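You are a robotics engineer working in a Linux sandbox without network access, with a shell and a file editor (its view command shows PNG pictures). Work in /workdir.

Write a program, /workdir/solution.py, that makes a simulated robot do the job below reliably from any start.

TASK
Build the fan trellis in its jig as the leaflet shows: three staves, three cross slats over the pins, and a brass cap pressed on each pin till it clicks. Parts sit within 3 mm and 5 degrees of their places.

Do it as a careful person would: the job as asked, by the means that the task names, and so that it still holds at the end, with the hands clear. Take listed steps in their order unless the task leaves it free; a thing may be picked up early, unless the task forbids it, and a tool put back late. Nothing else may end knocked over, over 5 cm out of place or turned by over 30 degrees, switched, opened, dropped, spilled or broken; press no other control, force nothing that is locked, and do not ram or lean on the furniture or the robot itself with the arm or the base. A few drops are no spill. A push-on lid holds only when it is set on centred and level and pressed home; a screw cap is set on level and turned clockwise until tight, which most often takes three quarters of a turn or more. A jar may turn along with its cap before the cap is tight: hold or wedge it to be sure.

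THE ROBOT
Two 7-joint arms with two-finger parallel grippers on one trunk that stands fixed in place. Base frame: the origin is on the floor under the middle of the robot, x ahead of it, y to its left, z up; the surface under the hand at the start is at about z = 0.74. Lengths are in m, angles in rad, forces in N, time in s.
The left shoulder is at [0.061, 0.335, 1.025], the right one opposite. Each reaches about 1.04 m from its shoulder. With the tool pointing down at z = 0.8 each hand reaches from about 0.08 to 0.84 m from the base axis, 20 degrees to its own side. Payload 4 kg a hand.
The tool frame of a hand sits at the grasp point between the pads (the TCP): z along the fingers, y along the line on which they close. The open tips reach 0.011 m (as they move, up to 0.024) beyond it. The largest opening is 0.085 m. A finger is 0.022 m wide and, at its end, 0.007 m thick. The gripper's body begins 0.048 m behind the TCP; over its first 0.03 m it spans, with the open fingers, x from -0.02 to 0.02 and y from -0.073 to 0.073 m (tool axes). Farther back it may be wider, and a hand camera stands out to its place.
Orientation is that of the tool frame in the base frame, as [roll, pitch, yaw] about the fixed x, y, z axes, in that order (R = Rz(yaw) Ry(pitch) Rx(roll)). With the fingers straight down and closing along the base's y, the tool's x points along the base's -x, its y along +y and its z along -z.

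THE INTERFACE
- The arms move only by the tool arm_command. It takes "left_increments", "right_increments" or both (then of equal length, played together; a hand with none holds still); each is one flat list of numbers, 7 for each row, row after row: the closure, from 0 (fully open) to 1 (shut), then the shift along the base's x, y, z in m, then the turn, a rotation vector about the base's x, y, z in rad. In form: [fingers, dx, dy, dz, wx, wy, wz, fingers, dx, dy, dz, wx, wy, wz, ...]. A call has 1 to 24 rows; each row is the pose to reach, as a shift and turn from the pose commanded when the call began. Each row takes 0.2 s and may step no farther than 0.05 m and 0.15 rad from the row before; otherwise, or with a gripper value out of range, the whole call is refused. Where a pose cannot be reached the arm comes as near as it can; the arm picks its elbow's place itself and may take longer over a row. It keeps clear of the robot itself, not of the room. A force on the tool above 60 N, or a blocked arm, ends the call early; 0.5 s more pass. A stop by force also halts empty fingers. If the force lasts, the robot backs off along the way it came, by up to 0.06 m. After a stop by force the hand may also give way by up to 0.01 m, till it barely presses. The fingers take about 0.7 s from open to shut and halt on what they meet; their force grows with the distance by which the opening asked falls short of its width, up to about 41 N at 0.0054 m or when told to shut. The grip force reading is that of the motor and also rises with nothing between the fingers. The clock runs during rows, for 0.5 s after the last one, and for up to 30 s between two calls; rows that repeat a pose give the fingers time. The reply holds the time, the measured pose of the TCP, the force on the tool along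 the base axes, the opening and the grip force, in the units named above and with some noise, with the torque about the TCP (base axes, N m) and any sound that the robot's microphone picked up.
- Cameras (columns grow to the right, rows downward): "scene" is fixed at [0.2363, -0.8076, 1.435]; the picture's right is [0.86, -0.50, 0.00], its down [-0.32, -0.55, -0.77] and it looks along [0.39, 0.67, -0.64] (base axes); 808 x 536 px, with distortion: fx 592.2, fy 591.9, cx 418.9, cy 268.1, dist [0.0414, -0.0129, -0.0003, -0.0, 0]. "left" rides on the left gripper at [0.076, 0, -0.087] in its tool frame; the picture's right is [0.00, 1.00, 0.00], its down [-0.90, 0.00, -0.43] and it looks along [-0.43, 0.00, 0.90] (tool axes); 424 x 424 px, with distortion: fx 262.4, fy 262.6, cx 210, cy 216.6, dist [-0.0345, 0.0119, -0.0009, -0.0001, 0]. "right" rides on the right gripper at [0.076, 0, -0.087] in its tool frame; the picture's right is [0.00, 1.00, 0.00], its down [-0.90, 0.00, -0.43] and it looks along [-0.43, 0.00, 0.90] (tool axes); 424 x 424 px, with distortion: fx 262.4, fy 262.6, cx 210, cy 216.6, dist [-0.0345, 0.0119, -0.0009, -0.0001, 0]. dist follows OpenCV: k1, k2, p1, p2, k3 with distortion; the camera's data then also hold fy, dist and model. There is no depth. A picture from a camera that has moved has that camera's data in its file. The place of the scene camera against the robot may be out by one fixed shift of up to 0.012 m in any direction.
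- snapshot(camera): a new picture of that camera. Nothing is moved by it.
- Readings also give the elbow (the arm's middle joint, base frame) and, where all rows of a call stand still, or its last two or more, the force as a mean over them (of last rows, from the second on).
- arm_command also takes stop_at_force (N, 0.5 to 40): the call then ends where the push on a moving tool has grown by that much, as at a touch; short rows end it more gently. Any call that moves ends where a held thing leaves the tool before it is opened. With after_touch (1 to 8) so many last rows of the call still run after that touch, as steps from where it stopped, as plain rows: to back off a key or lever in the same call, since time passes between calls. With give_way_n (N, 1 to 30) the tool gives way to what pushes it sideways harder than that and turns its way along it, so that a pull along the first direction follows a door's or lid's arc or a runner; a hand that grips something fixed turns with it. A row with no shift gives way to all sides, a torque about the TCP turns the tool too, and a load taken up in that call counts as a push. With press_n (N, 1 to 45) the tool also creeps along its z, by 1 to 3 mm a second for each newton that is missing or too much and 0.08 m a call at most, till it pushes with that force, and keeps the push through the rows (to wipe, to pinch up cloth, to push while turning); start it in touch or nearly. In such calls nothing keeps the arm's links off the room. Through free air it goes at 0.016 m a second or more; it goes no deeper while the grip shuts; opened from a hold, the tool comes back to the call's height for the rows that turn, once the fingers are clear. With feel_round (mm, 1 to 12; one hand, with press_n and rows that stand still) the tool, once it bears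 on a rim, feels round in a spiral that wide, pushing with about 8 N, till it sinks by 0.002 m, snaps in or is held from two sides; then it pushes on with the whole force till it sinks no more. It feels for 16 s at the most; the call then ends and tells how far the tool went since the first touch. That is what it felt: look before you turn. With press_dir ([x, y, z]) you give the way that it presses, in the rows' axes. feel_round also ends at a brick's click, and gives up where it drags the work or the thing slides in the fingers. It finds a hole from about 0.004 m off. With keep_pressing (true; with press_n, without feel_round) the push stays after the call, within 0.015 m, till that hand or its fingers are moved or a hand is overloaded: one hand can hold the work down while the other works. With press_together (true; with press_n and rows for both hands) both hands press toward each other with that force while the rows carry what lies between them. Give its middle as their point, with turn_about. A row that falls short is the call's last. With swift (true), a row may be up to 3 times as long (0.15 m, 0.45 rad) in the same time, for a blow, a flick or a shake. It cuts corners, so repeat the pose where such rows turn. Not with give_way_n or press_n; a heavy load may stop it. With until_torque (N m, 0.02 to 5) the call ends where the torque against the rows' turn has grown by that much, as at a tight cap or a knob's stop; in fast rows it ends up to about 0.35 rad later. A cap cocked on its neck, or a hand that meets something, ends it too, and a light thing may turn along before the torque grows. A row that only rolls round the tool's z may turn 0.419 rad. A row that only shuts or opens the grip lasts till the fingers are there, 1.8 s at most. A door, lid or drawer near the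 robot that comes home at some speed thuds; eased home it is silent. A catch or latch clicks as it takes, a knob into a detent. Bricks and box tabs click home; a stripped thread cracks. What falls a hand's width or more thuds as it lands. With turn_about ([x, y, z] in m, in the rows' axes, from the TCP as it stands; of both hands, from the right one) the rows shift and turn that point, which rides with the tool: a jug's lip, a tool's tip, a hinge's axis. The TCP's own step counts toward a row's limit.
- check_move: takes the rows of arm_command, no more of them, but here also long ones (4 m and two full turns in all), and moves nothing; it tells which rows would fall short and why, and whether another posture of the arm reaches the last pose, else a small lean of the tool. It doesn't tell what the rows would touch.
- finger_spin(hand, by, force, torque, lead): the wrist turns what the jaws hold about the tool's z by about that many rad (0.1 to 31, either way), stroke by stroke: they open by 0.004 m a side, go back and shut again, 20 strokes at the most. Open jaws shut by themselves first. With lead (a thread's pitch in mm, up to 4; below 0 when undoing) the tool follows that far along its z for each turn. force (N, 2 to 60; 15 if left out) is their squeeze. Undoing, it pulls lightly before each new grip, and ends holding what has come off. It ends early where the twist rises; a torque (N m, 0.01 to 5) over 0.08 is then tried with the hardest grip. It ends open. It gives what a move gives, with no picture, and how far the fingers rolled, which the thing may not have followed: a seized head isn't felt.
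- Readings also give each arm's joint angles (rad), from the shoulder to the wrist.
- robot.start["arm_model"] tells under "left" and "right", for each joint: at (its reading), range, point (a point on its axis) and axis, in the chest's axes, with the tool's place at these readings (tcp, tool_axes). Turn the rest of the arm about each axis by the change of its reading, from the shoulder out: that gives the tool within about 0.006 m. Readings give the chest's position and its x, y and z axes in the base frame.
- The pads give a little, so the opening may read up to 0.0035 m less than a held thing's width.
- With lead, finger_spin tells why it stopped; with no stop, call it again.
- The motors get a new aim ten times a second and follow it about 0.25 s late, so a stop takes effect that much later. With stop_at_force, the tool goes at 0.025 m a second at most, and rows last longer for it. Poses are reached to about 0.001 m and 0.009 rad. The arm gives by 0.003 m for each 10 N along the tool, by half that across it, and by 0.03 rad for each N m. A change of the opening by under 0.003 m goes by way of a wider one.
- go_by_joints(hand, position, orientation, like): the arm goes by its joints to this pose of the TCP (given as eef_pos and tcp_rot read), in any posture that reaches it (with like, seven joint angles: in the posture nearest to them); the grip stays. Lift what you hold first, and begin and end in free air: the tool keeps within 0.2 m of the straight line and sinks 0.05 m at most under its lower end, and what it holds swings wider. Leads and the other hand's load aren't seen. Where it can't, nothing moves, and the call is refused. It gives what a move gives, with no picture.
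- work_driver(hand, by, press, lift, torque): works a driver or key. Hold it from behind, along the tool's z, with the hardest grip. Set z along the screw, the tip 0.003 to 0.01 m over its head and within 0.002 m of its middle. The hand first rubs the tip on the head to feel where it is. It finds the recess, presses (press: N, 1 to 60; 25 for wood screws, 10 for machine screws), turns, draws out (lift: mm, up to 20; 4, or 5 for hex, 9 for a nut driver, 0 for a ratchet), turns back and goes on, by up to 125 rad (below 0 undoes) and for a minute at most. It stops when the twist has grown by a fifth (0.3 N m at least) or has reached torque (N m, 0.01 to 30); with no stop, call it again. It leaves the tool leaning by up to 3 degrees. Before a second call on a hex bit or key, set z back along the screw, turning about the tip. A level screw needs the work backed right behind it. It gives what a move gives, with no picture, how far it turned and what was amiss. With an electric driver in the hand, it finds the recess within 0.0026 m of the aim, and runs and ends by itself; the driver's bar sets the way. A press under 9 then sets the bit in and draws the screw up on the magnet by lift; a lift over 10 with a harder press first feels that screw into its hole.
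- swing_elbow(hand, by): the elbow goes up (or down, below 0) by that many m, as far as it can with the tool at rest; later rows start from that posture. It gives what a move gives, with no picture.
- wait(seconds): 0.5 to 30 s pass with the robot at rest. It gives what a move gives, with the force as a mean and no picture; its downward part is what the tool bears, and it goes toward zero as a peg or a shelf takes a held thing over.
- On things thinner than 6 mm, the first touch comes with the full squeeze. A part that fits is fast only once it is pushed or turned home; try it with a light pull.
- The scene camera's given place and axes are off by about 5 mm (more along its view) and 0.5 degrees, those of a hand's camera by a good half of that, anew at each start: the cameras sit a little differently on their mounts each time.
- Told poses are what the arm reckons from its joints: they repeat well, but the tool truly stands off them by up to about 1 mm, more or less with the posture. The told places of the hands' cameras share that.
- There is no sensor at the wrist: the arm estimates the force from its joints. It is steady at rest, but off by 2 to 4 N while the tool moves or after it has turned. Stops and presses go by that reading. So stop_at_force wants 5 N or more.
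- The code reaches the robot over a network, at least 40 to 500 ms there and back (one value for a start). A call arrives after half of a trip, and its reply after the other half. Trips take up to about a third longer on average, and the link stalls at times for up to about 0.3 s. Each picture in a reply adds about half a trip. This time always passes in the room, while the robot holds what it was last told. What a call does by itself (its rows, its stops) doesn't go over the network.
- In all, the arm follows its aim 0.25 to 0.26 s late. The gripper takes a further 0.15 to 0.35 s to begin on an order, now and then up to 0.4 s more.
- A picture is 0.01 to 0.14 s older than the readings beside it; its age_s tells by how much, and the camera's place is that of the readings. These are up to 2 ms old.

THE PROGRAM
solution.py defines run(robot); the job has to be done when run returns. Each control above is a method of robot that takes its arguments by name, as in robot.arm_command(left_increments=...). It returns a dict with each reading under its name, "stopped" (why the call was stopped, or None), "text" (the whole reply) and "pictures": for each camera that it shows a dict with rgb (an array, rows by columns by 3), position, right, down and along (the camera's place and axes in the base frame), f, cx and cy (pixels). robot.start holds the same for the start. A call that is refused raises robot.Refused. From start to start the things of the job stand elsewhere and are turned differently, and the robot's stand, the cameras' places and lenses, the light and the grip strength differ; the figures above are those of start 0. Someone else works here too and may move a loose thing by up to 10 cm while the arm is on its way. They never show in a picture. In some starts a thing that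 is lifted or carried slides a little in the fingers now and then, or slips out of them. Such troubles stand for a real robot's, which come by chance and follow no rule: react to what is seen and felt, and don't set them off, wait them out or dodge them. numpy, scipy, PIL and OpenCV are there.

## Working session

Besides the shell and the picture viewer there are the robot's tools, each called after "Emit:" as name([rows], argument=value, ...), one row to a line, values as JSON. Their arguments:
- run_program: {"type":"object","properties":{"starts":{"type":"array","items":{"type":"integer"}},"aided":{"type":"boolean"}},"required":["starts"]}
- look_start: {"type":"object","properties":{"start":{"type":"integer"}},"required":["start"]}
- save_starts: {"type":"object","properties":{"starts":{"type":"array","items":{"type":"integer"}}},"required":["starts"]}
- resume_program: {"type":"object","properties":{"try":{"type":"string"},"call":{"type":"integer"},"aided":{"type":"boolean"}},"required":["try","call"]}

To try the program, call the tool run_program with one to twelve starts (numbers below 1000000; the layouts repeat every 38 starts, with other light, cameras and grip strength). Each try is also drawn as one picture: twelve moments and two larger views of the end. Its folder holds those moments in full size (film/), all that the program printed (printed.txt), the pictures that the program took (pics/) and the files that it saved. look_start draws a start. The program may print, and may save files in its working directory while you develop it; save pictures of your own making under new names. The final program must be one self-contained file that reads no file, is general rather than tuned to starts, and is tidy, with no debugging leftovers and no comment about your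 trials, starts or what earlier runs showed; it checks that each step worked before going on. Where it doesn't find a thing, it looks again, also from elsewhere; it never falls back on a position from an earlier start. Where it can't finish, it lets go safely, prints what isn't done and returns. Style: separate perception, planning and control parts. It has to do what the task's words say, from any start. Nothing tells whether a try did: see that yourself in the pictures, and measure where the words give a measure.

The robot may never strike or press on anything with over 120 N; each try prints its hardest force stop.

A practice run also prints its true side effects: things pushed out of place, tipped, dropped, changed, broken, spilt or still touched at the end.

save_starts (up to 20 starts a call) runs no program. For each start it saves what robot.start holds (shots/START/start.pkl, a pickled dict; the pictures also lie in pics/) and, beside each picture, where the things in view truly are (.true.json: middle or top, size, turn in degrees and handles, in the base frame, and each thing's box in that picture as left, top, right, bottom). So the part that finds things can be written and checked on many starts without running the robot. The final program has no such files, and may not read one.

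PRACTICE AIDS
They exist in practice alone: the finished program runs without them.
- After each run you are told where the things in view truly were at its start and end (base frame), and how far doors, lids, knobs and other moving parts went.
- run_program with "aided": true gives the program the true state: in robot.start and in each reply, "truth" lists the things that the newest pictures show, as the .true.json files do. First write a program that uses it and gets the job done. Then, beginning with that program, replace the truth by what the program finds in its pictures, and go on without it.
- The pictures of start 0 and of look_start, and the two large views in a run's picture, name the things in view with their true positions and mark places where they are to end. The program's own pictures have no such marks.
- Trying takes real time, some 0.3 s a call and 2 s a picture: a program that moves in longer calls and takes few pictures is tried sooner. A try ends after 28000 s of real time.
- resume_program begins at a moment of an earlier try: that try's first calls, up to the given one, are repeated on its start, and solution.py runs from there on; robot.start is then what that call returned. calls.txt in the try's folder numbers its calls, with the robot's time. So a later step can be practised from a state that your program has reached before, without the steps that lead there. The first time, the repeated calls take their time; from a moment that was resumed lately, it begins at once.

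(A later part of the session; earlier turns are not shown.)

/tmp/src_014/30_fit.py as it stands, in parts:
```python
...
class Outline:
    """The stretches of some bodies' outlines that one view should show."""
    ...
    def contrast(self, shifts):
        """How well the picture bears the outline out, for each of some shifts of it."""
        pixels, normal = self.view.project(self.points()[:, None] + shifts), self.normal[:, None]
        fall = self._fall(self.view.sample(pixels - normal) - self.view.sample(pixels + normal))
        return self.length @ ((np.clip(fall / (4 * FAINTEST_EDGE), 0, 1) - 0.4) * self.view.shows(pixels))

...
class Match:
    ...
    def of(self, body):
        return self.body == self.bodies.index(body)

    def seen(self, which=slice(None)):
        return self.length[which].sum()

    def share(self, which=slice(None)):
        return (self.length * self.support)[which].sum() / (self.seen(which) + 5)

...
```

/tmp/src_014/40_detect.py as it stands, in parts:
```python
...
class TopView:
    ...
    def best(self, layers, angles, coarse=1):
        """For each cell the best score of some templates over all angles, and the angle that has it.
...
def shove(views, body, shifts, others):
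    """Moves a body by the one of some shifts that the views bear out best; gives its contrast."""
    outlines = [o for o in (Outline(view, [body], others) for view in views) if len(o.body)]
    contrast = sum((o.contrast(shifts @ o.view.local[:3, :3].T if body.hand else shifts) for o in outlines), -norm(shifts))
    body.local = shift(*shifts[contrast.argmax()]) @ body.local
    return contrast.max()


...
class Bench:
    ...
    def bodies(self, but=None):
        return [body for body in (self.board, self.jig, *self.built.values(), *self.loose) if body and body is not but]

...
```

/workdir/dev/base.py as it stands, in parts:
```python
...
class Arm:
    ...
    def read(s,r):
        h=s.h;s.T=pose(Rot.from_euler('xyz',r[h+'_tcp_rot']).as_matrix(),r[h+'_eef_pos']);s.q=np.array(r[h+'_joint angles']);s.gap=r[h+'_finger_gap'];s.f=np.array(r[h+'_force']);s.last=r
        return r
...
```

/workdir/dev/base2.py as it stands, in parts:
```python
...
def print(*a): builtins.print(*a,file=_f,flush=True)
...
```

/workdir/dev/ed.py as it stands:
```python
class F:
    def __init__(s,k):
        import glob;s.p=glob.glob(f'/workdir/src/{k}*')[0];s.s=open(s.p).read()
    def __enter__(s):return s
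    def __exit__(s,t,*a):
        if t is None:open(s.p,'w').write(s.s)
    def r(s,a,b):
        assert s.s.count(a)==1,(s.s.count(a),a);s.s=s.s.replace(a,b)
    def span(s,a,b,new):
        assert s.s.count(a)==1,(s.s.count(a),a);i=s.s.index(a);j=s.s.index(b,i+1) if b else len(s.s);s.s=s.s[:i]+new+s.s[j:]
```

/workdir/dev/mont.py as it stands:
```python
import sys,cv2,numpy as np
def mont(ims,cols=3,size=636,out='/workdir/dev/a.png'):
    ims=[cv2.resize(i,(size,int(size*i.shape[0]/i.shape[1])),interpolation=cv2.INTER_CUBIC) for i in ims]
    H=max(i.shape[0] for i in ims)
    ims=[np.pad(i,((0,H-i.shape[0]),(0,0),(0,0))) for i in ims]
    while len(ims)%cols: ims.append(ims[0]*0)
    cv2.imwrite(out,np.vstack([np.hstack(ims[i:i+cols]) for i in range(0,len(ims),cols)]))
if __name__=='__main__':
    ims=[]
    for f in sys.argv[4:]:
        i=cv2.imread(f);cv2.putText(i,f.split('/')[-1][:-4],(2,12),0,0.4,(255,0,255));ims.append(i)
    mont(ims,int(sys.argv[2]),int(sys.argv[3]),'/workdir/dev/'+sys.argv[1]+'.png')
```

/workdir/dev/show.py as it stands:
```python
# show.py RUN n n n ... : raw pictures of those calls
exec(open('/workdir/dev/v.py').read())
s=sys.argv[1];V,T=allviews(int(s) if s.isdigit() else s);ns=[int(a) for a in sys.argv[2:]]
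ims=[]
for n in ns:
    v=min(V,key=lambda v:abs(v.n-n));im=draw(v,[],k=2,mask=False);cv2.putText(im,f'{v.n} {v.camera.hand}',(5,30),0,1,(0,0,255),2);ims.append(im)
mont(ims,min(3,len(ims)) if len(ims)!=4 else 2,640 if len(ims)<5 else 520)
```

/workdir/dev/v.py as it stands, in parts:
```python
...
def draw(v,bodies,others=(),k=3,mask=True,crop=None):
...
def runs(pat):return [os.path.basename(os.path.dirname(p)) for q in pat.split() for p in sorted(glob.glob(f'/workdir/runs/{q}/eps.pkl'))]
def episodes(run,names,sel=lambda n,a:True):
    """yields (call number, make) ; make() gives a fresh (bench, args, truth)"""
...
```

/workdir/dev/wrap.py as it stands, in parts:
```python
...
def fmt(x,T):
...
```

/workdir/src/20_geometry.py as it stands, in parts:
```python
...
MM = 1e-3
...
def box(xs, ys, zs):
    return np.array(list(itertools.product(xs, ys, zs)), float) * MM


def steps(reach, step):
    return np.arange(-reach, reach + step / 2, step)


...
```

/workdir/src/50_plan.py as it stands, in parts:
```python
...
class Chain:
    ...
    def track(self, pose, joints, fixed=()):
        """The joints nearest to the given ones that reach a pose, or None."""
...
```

View /workdir/dev/a.png

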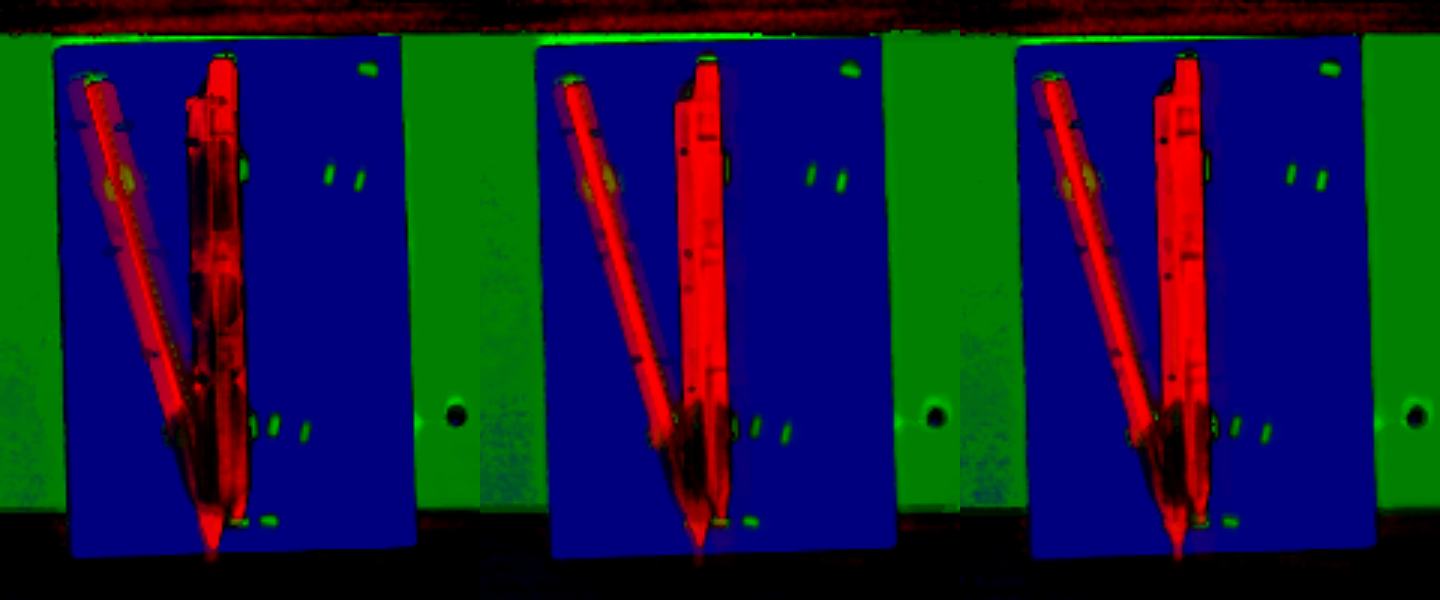

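```bash
cd /workdir; cat src/30_fit.py; cat > dev/t30.py <<'E'
exec(open('/workdir/dev/v.py').read())
ims=[]
for n,make in episodes('014_start70','track',lambda n,a:n in(284,388)):
    B,(V,load),T=make();O=B.bodies()+[load];b=B.jig.local
    ims.append(draw(V[-1],[B.jig],O,k=2))
    print(shove(V[-1:],B.jig,np.zeros((1,3)),O),shove(V[-1:],B.jig,box(steps(9,1),steps(9,1),(0,)),O),(B.jig.local-b)[:3,3]/MM)
    ims.append(draw(V[-1],[B.jig],O,k=2))
mont(ims,2,640)
E
python dev/t30.py
```

```text
# ==================================================================================================
# PERCEPTION
# ==================================================================================================

RED, GOLD, LIGHT, GREY = range(4)

# How the four colour channels fall across the outline of each material, from inside to outside,
# and how much a change in either direction counts besides.
EDGE_FALL = np.array([[0, 0, -0.15, -0.25, 0, 0, 0, 0],
                      [0, -0.5, 0, 0.3, 0, 0, 0, 0],
                      [-1.6, 0, 0, 0, 0, 0, 0, 0],
                      [1.3, 0, 0, 0, 0.3, 0, 0.05, 0.2],
                      [0, 0.7, 0.3, 0, 1, 0, 0, 0],
                      [0, 0.35, 0, 0, 0, 0.05, 0, 0.2],
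                      [0, 0, -0.15, -0.25, 0, 0, 0, 0],
                      [0, 0, 0, 0, 0, 0, 0.5, 0]], np.float32)
FAINTEST_EDGE = 0.03


class Camera:
    """A hand camera: its seat in the tool frame, and how the table and the board look in it."""

    def __init__(self, hand):
        self.hand, self.local, self.references = hand, CAMERA_MOUNT, None


class View:
    """One picture of a hand camera, in colour channels that depend little on the light."""

    def __init__(self, picture, camera, gap, sag=0.0):
        self.camera, self.gap = camera, round(gap, 4)
        told = frame_of([picture["right"], picture["down"], picture["along"]], picture["position"])
        self.told = self.local = shift(z=-sag) @ told @ inverse(CAMERA_MOUNT)
        self.focal = np.array([picture["f"], picture.get("fy", picture["f"])])
        self.centre = np.array([picture["cx"], picture["cy"]])
        self.distortion = picture.get("dist", np.zeros(5))
        rgb = cv2.GaussianBlur(np.asarray(picture["rgb"], np.float32), (0, 0), 0.7)
        r, g, b = cv2.split(np.log(rgb + 12))
        self.colours = cv2.merge([r - g - 0.25 * (g - b), g - b, g, rgb.mean(2) / 128])
        self.size = np.array(r.shape[::-1])
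        self._open_area = (None, None)

    @property
    def eye(self):
        return self.local @ self.camera.local

    def pose_of(self, body):
        return self.local @ body.pose if body.hand else body.pose

    def pixels(self, points):
        """Pixels of points in the camera's frame."""
        flat = points[..., :2] / np.maximum(points[..., 2:], 1e-3)
        x, y = np.clip(flat[..., 0], -1.5, 1.5), np.clip(flat[..., 1], -1.5, 1.5)
        k1, k2, p1, p2, k3 = self.distortion
        r2 = np.minimum(x * x + y * y, 1.6)
        radial = 1 + r2 * (k1 + r2 * (k2 + r2 * k3))
        skew = np.stack([2 * p1 * x * y + p2 * (r2 + 2 * x * x), p1 * (r2 + 2 * y * y) + 2 * p2 * x * y], -1)
        return (flat * radial[..., None] + skew) * self.focal + self.centre

    def project(self, points):
        return self.pixels(carry(inverse(self.eye), points))

    def open_area(self):
        """Mask of the pixels that the gripper leaves free."""
        if self._open_area[0] is not self.camera.local:
            covered = np.zeros(self.size[::-1], np.uint8)
            for index, solid in enumerate(make_gripper(round(self.gap, 3)).solids):
                corners = self.pixels(carry(inverse(self.camera.local), solid.points))
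                hull = cv2.convexHull(corners.round().astype(np.int32))
                cv2.fillConvexPoly(covered, hull, 1)
                cv2.polylines(covered, [hull], True, 1, 2 if index < 2 else 6)
            self._open_area = (self.camera.local, covered == 0)
        return self._open_area[1]

    def inside(self, pixels):
        return np.all((pixels > 4) & (pixels < self.size - 5), axis=-1)

    def shows(self, pixels):
        index = np.clip(pixels, 0, self.size - 1).round().astype(int)
        return self.inside(pixels) & self.open_area()[index[..., 1], index[..., 0]]

    def sample(self, pixels):
        """Colours at a two-dimensional array of pixels."""
        return cv2.remap(self.colours, pixels.astype(np.float32), None, cv2.INTER_LINEAR,
                         borderMode=cv2.BORDER_REPLICATE)


class Outline:
    """The stretches of some bodies' outlines that one view should show."""

    def __init__(self, view, bodies, others):
        self.view, self.bodies = view, bodies
        to_camera = inverse(view.eye)
        columns = zip(*(self._edges(number, to_camera) for number in range(len(bodies))))
        body, local, point, side, span, material, solid, inner, foot = (np.concatenate(c) for c in columns)

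        # An edge is of use if nothing hides either side and something else lies behind it.
        depth = np.tile(norm(point), 2)
        margin = side * (1.6 * point[:, 2:] / view.focal[0])
        rays = unit(np.vstack([point + margin, point - margin]))
        outer = np.arange(len(rays)) < len(point)
        bodies_twice, solids_twice, materials_twice = (np.tile(a, 2) for a in (body, solid, material))
        hidden, alike, backed = np.zeros((3, len(rays)), bool)
        for number, other in enumerate(bodies + [b for b in others if b not in bodies]):
            back = inverse(to_camera @ view.pose_of(other))
            turned = rays @ back[:3, :3].T
            for index, piece in enumerate(other.shape.solids):
                entry = piece.entry(back[:3, 3], turned)
                entry[(bodies_twice == number) & (solids_twice == index)] = np.inf
                hidden |= entry < depth - 2.5 * MM
                alike |= (entry < np.inf) & (materials_twice == piece.material)
                backed |= (entry < np.inf) & (bodies_twice != number)
        # Against the wooden table, pine does not show, and of redwood only the upper edges do.
        on_table = ~backed[outer]
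        faint = on_table & ((material == PINE) | (material == REDWOOD) & foot)
        keep = ~hidden[outer] & ~hidden[~outer] & np.where(inner, on_table, ~alike[outer] & ~faint)

        self.body, self.local, self.material = body[keep], local[keep], np.where(inner, CREASE, material)[keep]
        pixel = view.pixels(point[keep])
        along = view.pixels(point[keep] + span[keep]) - pixel
        across = unit(along[:, ::-1] * (1, -1))
        outward = view.pixels(point[keep] + margin[keep]) - pixel
        self.normal = across * np.sign(np.sum(across * outward, 1))[:, None]
        self.length = np.minimum(norm(along), 4.0)
        self.edge = self.strength = None

    def _edges(self, number, to_camera):
        """A body's samples in the picture: on its silhouette, and on a stave's inner edges."""
        body = self.bodies[number]
        shape, pose = body.shape, to_camera @ self.view.pose_of(body)
        sight = shape.samples - inverse(pose)[:3, 3]
        facing_a, facing_b = (np.sum(sight * faces, 1) < 0 for faces in (shape.faces_a, shape.faces_b))
        inner = facing_a & facing_b & (shape.materials == REDWOOD)
        index = np.flatnonzero((facing_a != facing_b) | inner)
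        pixel = self.view.pixels(carry(pose, shape.samples[index]))
        index = index[self.view.inside(pixel) if shape.name == "gripper" else self.view.shows(pixel)]
        side = unit(np.cross(shape.spans[index], sight[index]))
        side *= np.sign(np.sum(side * shape.outward[index], 1))[:, None]
        foot = shape.outward[index] @ self.view.pose_of(body)[2, :3] < -0.5
        return (np.full(len(index), number), shape.samples[index], carry(pose, shape.samples[index]),
                side @ pose[:3, :3].T, shape.spans[index] @ pose[:3, :3].T,
                shape.materials[index], shape.owners[index], inner[index], foot)

    def points(self):
        poses = np.array([self.view.pose_of(body) for body in self.bodies])[self.body]
        return np.einsum("nij,nj->ni", poses[:, :3, :3], self.local) + poses[:, :3, 3]

    def _fall(self, change):
        return np.einsum("nkc,nc->nk", np.dstack([change, np.abs(change)]), EDGE_FALL[self.material])

    def contrast(self, shifts):
        """How well the picture bears the outline out, for each of some shifts of it."""
        pixels, normal = self.view.project(self.points()[:, None] + shifts), self.normal[:, None]
        fall = self._fall(self.view.sample(pixels - normal) - self.view.sample(pixels + normal))
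        return self.length @ ((np.clip(fall / (4 * FAINTEST_EDGE), 0, 1) - 0.4) * self.view.shows(pixels))

    def search(self, reach):
        """Finds the picture's edge across each sample, at most `reach` pixels away."""
        pixel = self.view.project(self.points())
        across = steps(reach + 2, 1)
        colours = self.view.sample(pixel[:, None] + across[:, None] * self.normal[:, None])
        fall = self._fall(colours[:, :-2] - colours[:, 2:])
        middle = fall[:, 1:-1]
        peaks = np.where((middle >= fall[:, :-2]) & (middle > fall[:, 2:]) & (middle > FAINTEST_EDGE), middle, 0)
        best = np.argmax(peaks * np.exp(-0.7 * (across[2:-2] / reach) ** 2), 1)
        rows = np.arange(len(best))
        before, at, after = (fall[rows, best + k] for k in range(3))
        fraction = np.clip((before - after) / np.minimum(2 * (before - 2 * at + after), -1e-9), -0.5, 0.5)
        self.edge = pixel + (across[2:-2][best] + fraction)[:, None] * self.normal
        self.strength = np.minimum(peaks[rows, best] / (3 * FAINTEST_EDGE), 1)

    def misfit(self):
        """Points, their pixel distance outside the edges found, and its gradient in space."""
        points, eye = self.points(), self.view.eye
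        seen = carry(inverse(eye), points)
        miss = np.sum((self.view.pixels(seen) - self.edge) * self.normal, 1)
        sideways = self.normal * self.view.focal / seen[:, 2:]
        gradient = np.c_[sideways, -np.sum(sideways * seen[:, :2], 1) / seen[:, 2]]
        return points, miss, gradient @ eye[:3, :3].T


@dataclass
class Match:
    """For each outline sample of a fit: whose it is, its length in pixels, how well it is borne out."""
    bodies: list
    body: np.ndarray
    material: np.ndarray
    newest: np.ndarray
    local: np.ndarray
    length: np.ndarray
    support: np.ndarray

    def of(self, body):
        return self.body == self.bodies.index(body)

    def seen(self, which=slice(None)):
        return self.length[which].sum()

    def share(self, which=slice(None)):
        return (self.length * self.support)[which].sum() / (self.seen(which) + 5)

    def evidence(self, which=slice(None), par=0.5):
        return (self.length * (self.support - par))[which].sum()


def slack(shifts, turns):
    """How far a pose may be off: mm along and degrees about its own axes."""
    return np.r_[np.broadcast_to(shifts, 3) * MM, np.broadcast_to(turns, 3) * DEG]


TOLD_POSE_SLACK = slack(0.25, 0.07)
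BLOOM_SLACK = 0.4
EDGE_NOISE = 1.5


def fit(views, bodies, loose, others=(), reaches=(7, 4, 2, 2)):
    """Moves the `loose` bodies or cameras until the outlines of `bodies` lie on the views' edges.

    `loose` maps each to its expected pose and its slack. The told tool poses give a little too,
    and each material may look a little wider or narrower than it is. `others` only hide things.
    """
    loose = {**loose, **{view: (view.told, TOLD_POSE_SLACK) for view in views}}
    column = {item: 6 * number for number, item in enumerate(loose)}
    count = 6 * len(loose)
    stiffness = np.concatenate([s for _, s in loose.values()] + [np.full(len(EDGE_FALL), BLOOM_SLACK)]) ** -2.0
    bloom = np.zeros(len(EDGE_FALL))

    def derivatives(outline, points, gradient):
        view, rows = outline.view, np.zeros((len(points), len(stiffness)))
        moment = np.cross(points, gradient)

        def add(item, pose, which, sign):
            if item in column and which.any():
                x, y, z = pose[:3, 3]
                about = moment[which] + gradient[which] @ np.array([[0, -z, y], [z, 0, -x], [-y, x, 0]])
                rows[which, column[item]:column[item] + 6] = sign * np.hstack(
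                    [gradient[which] @ pose[:3, :3], about @ pose[:3, :3]])

        for number, body in enumerate(bodies):
            add(body, view.pose_of(body), outline.body == number, 1)
        for parent in {body.parent for body in bodies} - {None}:
            add(parent, view.pose_of(parent), np.array([b.parent is parent for b in bodies])[outline.body], 1)
        add(view, view.local, np.array([not b.hand for b in bodies])[outline.body], -1)
        add(view.camera, view.eye, outline.body >= 0, -1)
        rows[np.arange(len(points)), count + outline.material] = 1
        return rows

    for reach in reaches:
        outlines = [o for o in (Outline(view, bodies, others) for view in views) if len(o.body)]
        for outline in outlines:
            outline.search(reach)
        for tolerance in (reach / 2, reach / 3):
            drift = np.concatenate([offset(expected, item.local) for item, (expected, _) in loose.items()] + [bloom])
            matrix, pull = np.diag(stiffness), stiffness * drift
            for outline in outlines:
                points, miss, gradient = outline.misfit()
                miss = miss + bloom[outline.material]
                weight = outline.length * outline.strength / (1 + (miss / tolerance) ** 2) / EDGE_NOISE ** 2
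                rows = derivatives(outline, points, gradient)
                weighted = rows.T * (weight * (2 / reach) ** 2)
                matrix += weighted @ rows
                pull += weighted @ miss
            step = -np.linalg.solve(matrix, pull)
            bloom += step[count:]
            for item, start in column.items():
                item.local = nudged(item.local, step[start:start + 6])

    tables = [(np.zeros(0, int), np.zeros(0, int), np.zeros(0, bool), np.zeros((0, 3)), np.zeros(0), np.zeros(0))]
    for o in outlines:
        miss = o.misfit()[1] + bloom[o.material]
        support = o.strength * np.exp(-(miss / 1.2) ** 2)
        tables.append((o.body, o.material, np.full(len(miss), o.view is views[-1]), o.local, o.length, support))
    for view in views:
        view.local = view.told
    return Match(bodies, *(np.concatenate(c) for c in zip(*tables)))


15.457210199745104 18.077132812634726 [5. 1. 0.]
16.628265212174064 16.628265212174067 [0. 0. 0.]
```

View /workdir/dev/a.png

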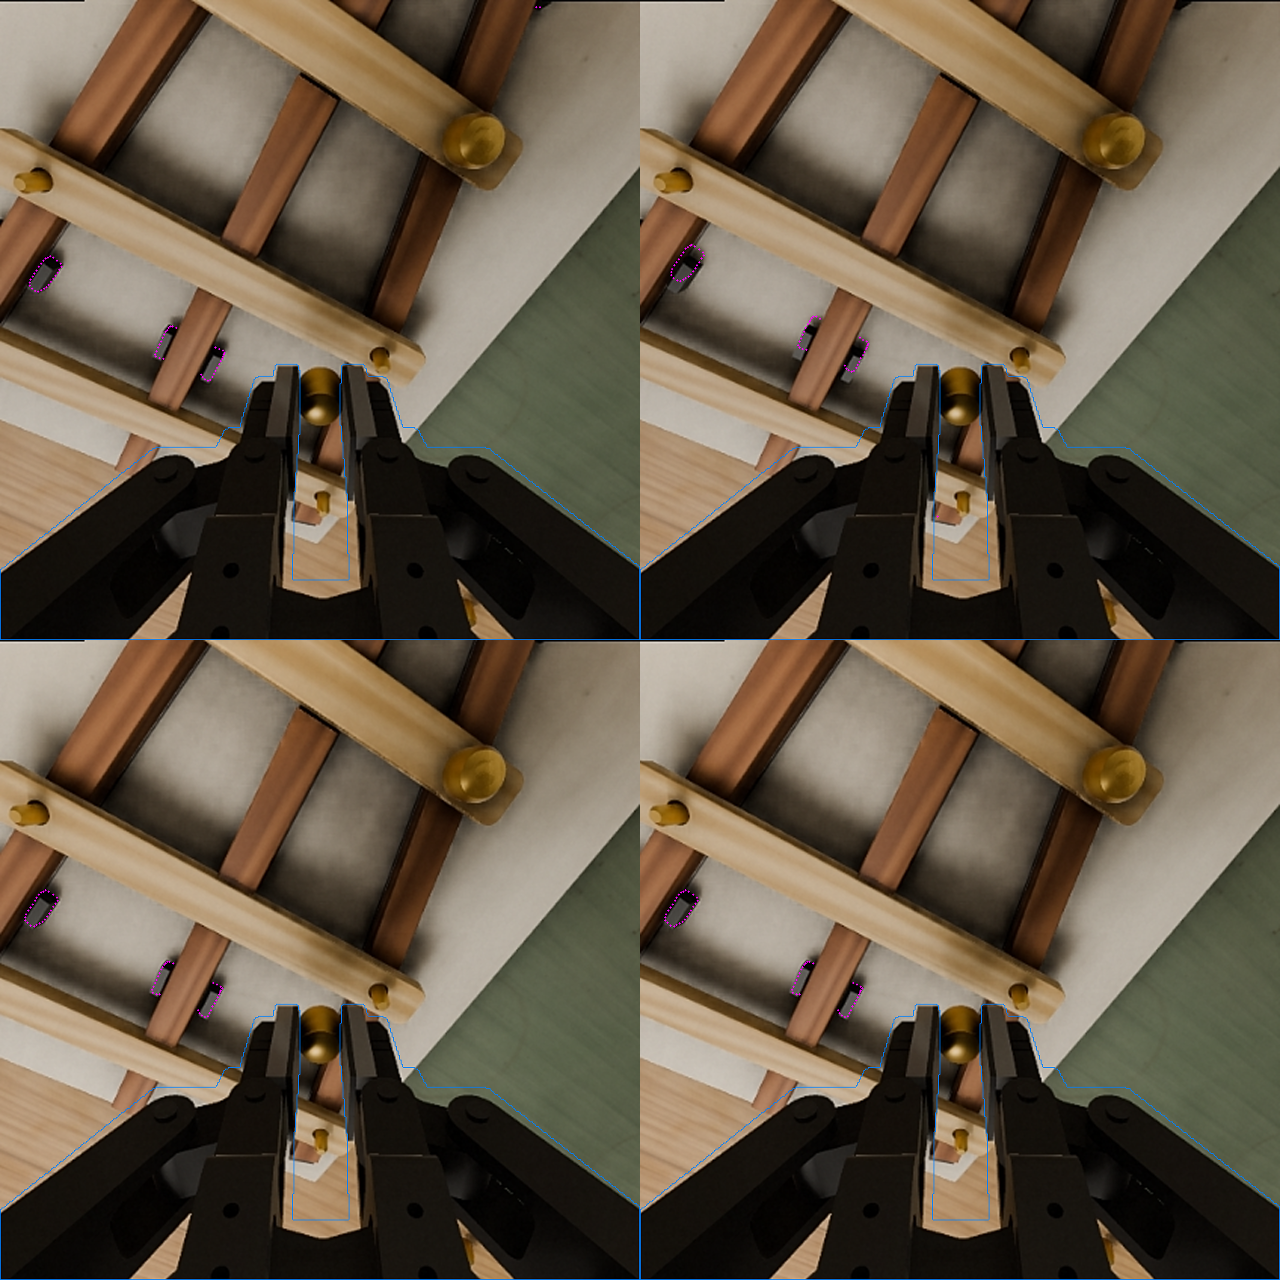

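```bash
cd /workdir; cat > /tmp/e.py <<'E'
exec(open('/workdir/dev/ed.py').read())
with F('40') as f:
    f.r('''    """Moves a body by the one of some shifts that the views bear out best; gives its contrast."""
    outlines = [o for o in (Outline(view, [body], others) for view in views) if len(o.body)]
''','''    """Moves a body, with what rides on it, by the one of some shifts that the views bear out best.

    Gives the contrast of its outline there.
    """
    bodies = [body] + [other for other in others if other.parent is body]
    outlines = [o for o in (Outline(view, bodies, others) for view in views) if len(o.body)]
''')
    f.r('''match.share(match.newest & match.of(jig)), jig)''','''match.share(match.newest & match.of(jig)), match.seen(match.newest & match.of(jig)), jig)''')
E
python /tmp/e.py; cat > dev/t33.py <<'E'
# replay all track calls
exec(open('/workdir/dev/v.py').read())
from multiprocessing import Pool
def one(r):
    global trace
    out=[]
    for n,make in episodes(r,'track'):
        B,args,T=make();last=[]
        def trace(*a):last[:]=a[1:5]+(fmt(a[5],T),)
        ok=B.track(*args);out.append((r,n,ok,*last))
    return out
if __name__=='__main__':
    R=sum(Pool(2).map(one,runs(sys.argv[1]),1),[]);pickle.dump(R,open('dev/t33.pkl','wb'))
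    print(len(R))
    for x in R:
        if not x[2] or x[4]<.66 or x[5]<.5:print(fmt(x,[]))
E
time timeout 570 python dev/t33.py '013_* 014_*'
```

```text
993
013_start39 346 True 0.68 0.66 0.52 390 <jig e[0.3 -0.4 -0.3] t0/0>
013_start46 757 True 0.78 0.77 0.50 287 <jig e[-0.5 -1.0 1.0] t0/0>
013_start57 238 True 0.73 0.73 0.49 308 <jig e[0.1 0.5 -0.1] t0/0>
014_start61 631 True 0.69 0.63 0.65 459 <jig e[-0.2 0.8 -0.1] t0/0>
real	0m48.281s
user	1m25.163s
sys	0m3.705s
```

```bash
cd /workdir; timeout 570 python dev/t33.py '009_* 010_* 011_*'; dev/lg 014_start75 205 280 230 | grep -vE 'in slot|track' | head -30;  dev/lg 014_start71 520 580 150 | grep -vE 'in slot|track' | head -30; python dev/show.py 014_start75 222 224 239 241
```

```text
727
010_start0 487 True 0.74 0.72 0.48 191 <jig e[0.9 -0.2 0.6] t1/0>
010_start0 499 True 0.74 0.73 0.49 193 <jig e[0.9 -0.2 0.4] t1/0>
010_start0 511 True 0.73 0.73 0.47 193 <jig e[0.9 -0.2 0.8] t1/0>
010_start0 602 True 0.75 0.73 0.49 195 <jig e[0.9 -0.3 0.6] t1/0>
010_start0 614 True 0.73 0.71 0.49 196 <jig e[0.7 -0.2 0.8] t1/0>
010_start3 1003 True 0.74 0.71 0.49 325 <jig e[-0.2 0.3 0.1] t3/2>
010_start3 1015 True 0.75 0.72 0.49 318 <jig e[-0.3 0.3 0.1] t3/2>
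010_start3 1027 True 0.75 0.73 0.49 322 <jig e[-0.3 0.5 -0.2] t3/2>
011_start8 587 False 0.25 0.35 0.32 609 <jig e[-0.4 -2.4 1.6] t2/0>
[206 400s] load 0.73 516 [-0.3 -0.2 -1.1 0.1 0.7 -0.2] <long e[-1.0 0.2 2.3] t0/1>
[211 408s] lowered [0.3 -0.3 1.8]
[217 417s] accept long slat 0.85 0.82 506 <long e[-0.2 0.0 0.5] t0/0>
[217 417s] sits [0.1 -0.3 -0.9] [0.2 -0.2 -0.0]
[217 417s] BUILT long slat
[221 423s] accept medium slat 0.94 0.94 415 <medium e[-0.7 0.4 0.5] t0/0>
[221 423s] plan 3.89 right 2.14 18 0.032 [-27.4 0.0 16.7]
[223 426s] accept medium slat 0.94 0.92 434 <medium e[-0.8 0.3 0.4] t0/0>
[225 430s] down [-0.2 0.4 0.4]
[226 431s] grip 18 [-0.2 0.3 0.5]
[230 437s] load 0.72 834 [0.0 0.0 -0.6 -0.0 0.1 0.0] <medium e[-1.1 0.2 0.6] t0/1>
[236 446s] lowered [0.8 0.2 1.4]
[243 461s] accept medium slat 0.84 0.80 428 <medium e[0.0 0.6 0.1] t0/0>
[243 461s] sits [0.7 0.0 -0.9] [-0.0 0.3 -0.4]
[243 461s] BUILT medium slat
[243 461s] SAY short slat: no such part is to be seen
[270 501s] slat? 0.94 725 0.88 0.88 40.6 43.8 <short e[-0.1 0.0 -0.2] t1/0>
[270 501s] slat? 0.94 742 0.88 0.84 42.7 48.4 <short e[-0.1 0.1 0.2] t0/0>
[270 501s] slat? 0.53 545 0.0275 0.62 -2.29 -15.5 <short NONE [617.7 45.6 773.0]>
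[270 501s] slat? 0.31 701 0.21 0.35 -25.4 3.72 <short NONE [655.3 132.2 792.1]>
[270 501s] slat? 0.16 302 0.51 0.31 -19.4 0 <short NONE [548.3 -50.2 750.4]>
[270 501s] survey <board e[0.7 -0.1 0.9] t0/0> <jig e[0.4 0.5 -0.9] t0/0> <notched e[0.4 -0.2 0.1] t0/0> <pinned e[-0.1 0.1 -0.3] t0/0> <pinned e[-0.1 0.2 -0.5] t0/0> <long e[0.5 0.1 0.1] t0/0> <medium e[0.4 0.6 -0.2] t0/0> <short
[274 512s] accept short slat 0.93 0.95 282 <short e[-0.5 -0.2 0.3] t0/0>
[274 512s] plan 6.58 right 5.58 18 0.032 [-42.2 0.0 22.2]
[276 516s] accept short slat 0.92 0.88 356 <short e[-0.5 -0.0 0.4] t0/0>
[278 520s] down [-0.3 0.5 0.4]
[279 521s] grip 18 [-0.0 0.6 1.2]
[526 1078s] accept cap 0.77 0.80 83.2 <cap e[-0.2 -1.0 2.2] t2/0>
[526 1078s] FORCED DRAG [502.8 47.0 758.2]
[532 1100s] DRAGGED [-17.7 -17.7 0.0] [0.1 -0.2 0.7]
[533 1102s] expected [490.4 34.7 758.2]
[540 1119s] accept cap 0.31 0.35 86.9 <cap e[7.0 -5.4 4.8] t89/90>
[540 1119s] SAY right cap of the short slat: the cap is not where it was
[567 1167s] survey <board e[-0.4 -0.1 0.9] t0/0> <jig e[-0.5 0.7 -0.2] t0/0> <notched e[-0.2 -0.3 0.7] t0/0> <pinned e[-0.1 -0.2 0.1] t0/0> <pinned e[
[574 1186s] accept cap 0.72 0.65 87.3 <cap e[-0.5 -1.4 2.2] t93/90>
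[574 1186s] plan 7.54 left 2.78 34 0.021 [12.1 -0.0 17.9]
[578 1202s] accept cap 0.73 0.73 82.6 <cap e[-0.8 -0.1 1.3] t93/90>
[580 1206s] down [-0.2 -0.5 2.1]
```

View /workdir/dev/a.png

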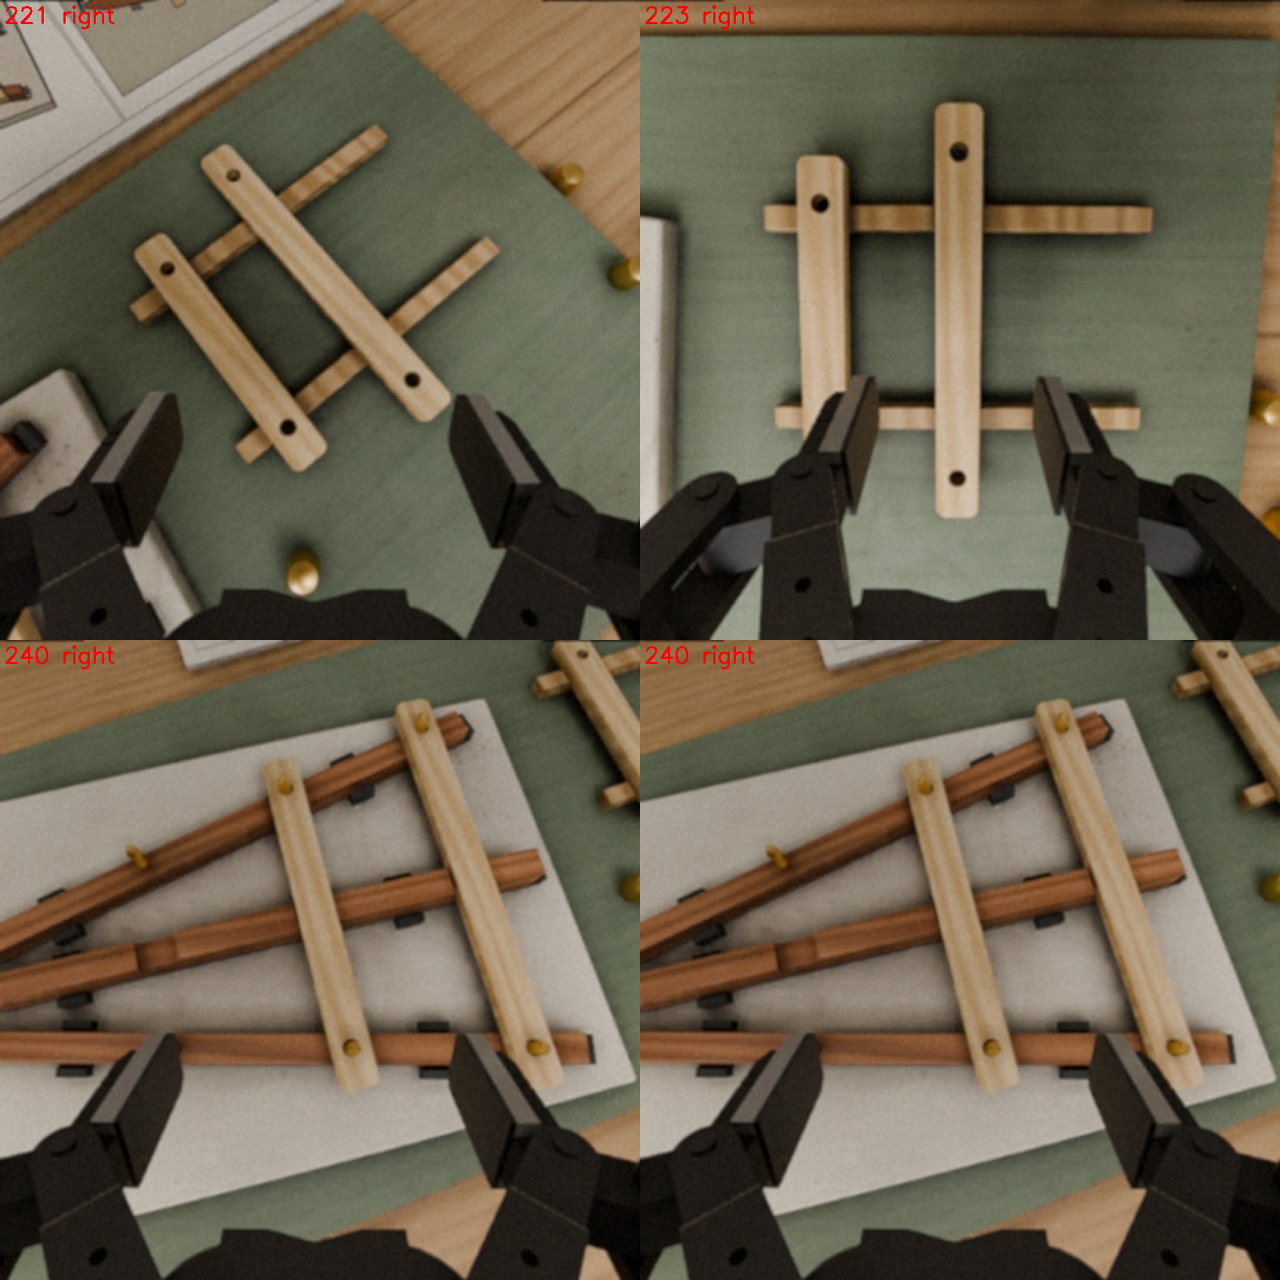

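```bash
cd /workdir; grep -E "slat\?|SAY" runs/014_start75/log.txt | grep -E "short|SAY" | cut -c1-130 | head -20; dev/lg 011_start8 575 605 150; cat dev/t27.py
```

```text
[42 83s] slat? 0.92 429 0.70 0.85 15.1 29.2 <short e[-0.5 0.5 0.1] t0/0>
[42 83s] slat? 0.48 475 0.16 0.27 -9.30 -5.38 <short NONE [743.1 320.8 744.7]>
[42 83s] slat? 0.55 63.5 0.34 0.61 0 0 <short NONE [769.2 558.7 756.9]>
[42 83s] slat? 0.26 253 0.22 0.34 0 -17 <short NONE [700.1 -349.7 754.5]>
[42 83s] slat? 0.57 764 0.0128 0.0843 -1.21 -16.7 <short NONE [611.3 315.3 755.7]>
[101 206s] SAY right pinned stave: the left arm was stopped: INJECTED DROP
[128 245s] slat? 0.93 437 0.77 0.83 15.5 31.1 <short e[-0.4 0.3 -0.2] t0/0>
[128 245s] slat? 0 0 0 0 0 0 <short NONE [699.3 275.2 736.2]>
[128 245s] slat? 0.31 701 0.14 0.00422 -15.7 -13.3 <short NONE [764.6 13.7 780.5]>
[128 245s] slat? 0.20 234 0.0442 0.28 0 -10.1 <short NONE [619.0 -349.6 756.0]>
[128 245s] slat? 0.19 428 0.29 0.41 -8.49 -11.5 <short NONE [789.3 -91.6 759.2]>
[165 328s] SAY long slat: the right arm was stopped: INJECTED DROP
[193 369s] slat? 0 0 0 0 0 0 <short NONE [656.7 130.9 747.2]>
[193 369s] slat? 0.17 483 0.35 0.22 -9.20 -27.4 <short NONE [787.7 -159.4 758.7]>
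[193 369s] slat? 0.19 625 0.68 0.23 -26.4 -18.9 <short NONE [717.9 -160.3 758.0]>
[193 369s] slat? 0.14 162 0 0.35 -17.2 0 <short NONE [548.7 -47.3 745.4]>
[193 369s] slat? 0.13 339 0.58 0 -7.03 -6.94 <short NONE [791.4 -92.1 758.3]>
[193 369s] slat? 0.45 7.16 0 0 0 1.88 <short NONE [711.2 164.1 760.9]>
[193 369s] slat? 0.79 220 0 0.0145 3.87 2.74 <short NONE [747.8 168.9 760.3]>
[193 369s] slat? 0 5.48 0 0 -2.74 0 <short NONE [772.0 14.0 763.7]>
[577 1288s] accept short slat 0.94 0.95 334 <short e[-0.6 1.0 -0.7] t1/0>
[577 1288s] plan 3.52 right 0.94 9.00 0.032 [-19.4 -0.0 16.6]
[579 1292s] accept short slat 0.93 0.91 352 <short e[-0.7 1.0 -0.6] t0/0>
[581 1296s] down [-0.3 -0.0 0.2]
[582 1297s] grip 18 [-0.2 -0.0 0.5]
[584 1302s] track 0.90 0.90 0.92 <jig e[0.0 0.7 -0.3] t0/0>
[585 1305s] SHORT [0.8 -2.7 -2.5 0.2 -0.6 0.2]
[587 1306s] track 0.23 0.32 0.27 <jig e[-0.5 -4.0 0.9] t2/0>
[588 1310s] SHORT [2.1 2.0 1.0 -0.2 0.6 -0.6]
[598 1326s] track 0.89 0.89 0.92 <jig e[0.2 0.7 -0.3] t0/0>
[600 1329s] track 0.86 0.83 0.85 <jig e[0.3 0.7 -0.2] t0/0>
[600 1329s] load 0.68 732 [-2.7 -0.1 1.5 0.1 14.6 -0.3] <short e[-0.1 2.6 3.9] t14/13>
# t27 RUNS [most per state]: scores surveys against the truth, in parallel
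exec(open('/workdir/dev/v.py').read())
from multiprocessing import Pool
def one(r):
    out=[];seen=Counter()
    for n,make in episodes(r,'find_parts'):
        B,(_,views),T=make()
        T=[t for t in T if any(k in t['name'] for k in('stave','slat','cap'))]
        key=tuple(sorted((t['name'],*np.round(np.array(t['centre'])/.004).astype(int)) for t in T));seen[key]+=1
        if seen[key]>int((sys.argv+['2'])[2]):continue
        t0=time.time();nb=len(B.built);B.find_parts(TopView(views),views);bad=[]
        if len(B.built)<nb:bad.append('STRUCK')
        parts=list(B.built.values())+B.loose;used=set()
        for t in T:
            k='stave' if 'stave' in t['name'] else 'cap' if 'cap' in t['name'] else t['name'].split()[0]
            c=[p for p in parts if k in p.shape.name];mid=lambda p:carry(p.pose,[0,0,{PINNED:.009,NOTCHED:.0025}.get(p.shape,0)])
            p=min(c,key=lambda p:norm(mid(p)-t['centre']),default=None);e=norm(mid(p)-t['centre'])/MM if p else 999
            if e<25:used.add(p)
            if e>7 or k=='stave' and p.shape.name!=t['name']:bad.append(f"{t['name'][:3]}{'' if e>25 or k!='stave' or p.shape.name==t['name'] else '(kind)'} e{e:.0f} t{t['tilt']}"+(f" {t['centre']}" if e>25 else ''))
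        caps=[p for p in B.loose if p.shape is CAP];real=[i for i,p in enumerate(caps) if p in used]
        if real and max(real)>=len(real):bad.append('phantom cap ranked high')
        out.append((time.time()-t0,f"{r[:3]}_{r[9:]}:{n} "+'; '.join(bad) if bad else ''))
    return out
if __name__=='__main__':
    R=sum(Pool(2).map(one,runs(sys.argv[1]),1),[])
    for _,s in R:
        if s:print(s)
    print(len(R),'surveys',sum(not s for _,s in R),'clean; time',np.mean([r[0] for r in R]))
```

```bash
cd /workdir; (python dev/t27.py '013_* 014_* 011_*' 1 > /tmp/t27_base.txt 2>&1; echo done >> /tmp/t27_base.txt) > /dev/null 2>&1 &
cd /workdir; sleep 5; grep -vE '^ *trace\(' src/*.py | cut -d: -f2- | awk 'length>120' | wc -l;  grep -vE '^ *trace\(' src/*.py | cut -d: -f2- | awk 'length>110' | wc -l; awk 'length>120 && !/^ *trace\(/ {print FILENAME":"FNR": "$0}' src/*.py
```

```text
16
51
src/40_detect.py:77:                     patch = cv2.fillConvexPoly(np.zeros_like(kernel), cv2.convexHull(corners.astype(np.int32)), 1, shift=4)
src/40_detect.py:113:     contrast = sum((o.contrast(shifts @ o.view.local[:3, :3].T if body.hand else shifts) for o in outlines), -norm(shifts))
src/40_detect.py:162:     heights = (under - np.outer(slopes, along)).max(1) + np.abs(slopes) * MM - carry(turn(x=roll), shape.corners)[:, 2].min()
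src/40_detect.py:235:                for guess in lies_along(views, Body(shape, pose), shape, rolls[(np.abs(rolls) <= 90) | (shape is NOTCHED)], others)]
src/40_detect.py:285:         taken = any(np.abs(carry(inverse(stave.pose) @ pose, box((-40, 40), (0,), (0,)) + (0, 0, stave.place[2]))[:, 1:]).max() < 8 * MM
src/40_detect.py:444:         return [shape for shape in shapes if any(slot.shape is shape and slot not in self.built for step in LEAFLET for slot in step)]
src/40_detect.py:455:             share = refine(showing(views, part), part, slack((1, 1, 4), (0.3, 3, 0.5)), self.bodies(), (4, 2, 2)).share()
src/40_detect.py:485:             match, found = identify_stave(views, part, self.wanted(STAVES), others, 20) if part.shape in STAVES else identify_slat(views, part, others)
src/40_detect.py:539:         grip.local = max(guesses, key=lambda guess: shove(views[-1:], guess, shifts, others)).local @ inverse(load.local)
src/50_plan.py:54:         return joints is not None and np.all((joints > self.limits[:, 0] + margin) & (joints < self.limits[:, 1] - margin))
src/50_plan.py:117:             near, planes = points[np.all((points > self.lows[index]) & (points < self.highs[index]), 1)], self.planes[index]
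src/50_plan.py:210:         if points[:, 2].min() > room.travel_z and room.clearance(points) > 0 and chain.posture(poses[index]) is not None:
src/50_plan.py:220:     for back, aside, higher in ((0.06, 0.05, 0.015), (0, 0.022, 0.003)) if shape is CAP else ((0, 0.04, 0.025), (0, 0, 0.012)):
src/50_plan.py:495:             if start is not None and hand.query(carry(taken @ grasp.tool, hand_points(grasp.opening)))[0].min() > 20 * MM:
src/70_job.py:156:                 cost = distance + doubt + 0.1 * turn_of_slot - 30 * part.place[2] * (alike != (CAP,)) - 3 * (distance < 0.015)
src/70_job.py:318:         views = self.overview(arm, [(x + dx, y + dy) for dx, dy in ((-0.05, 0.1), (0.1, 0.1), (0.1, -0.1), (-0.05, -0.1))])
```

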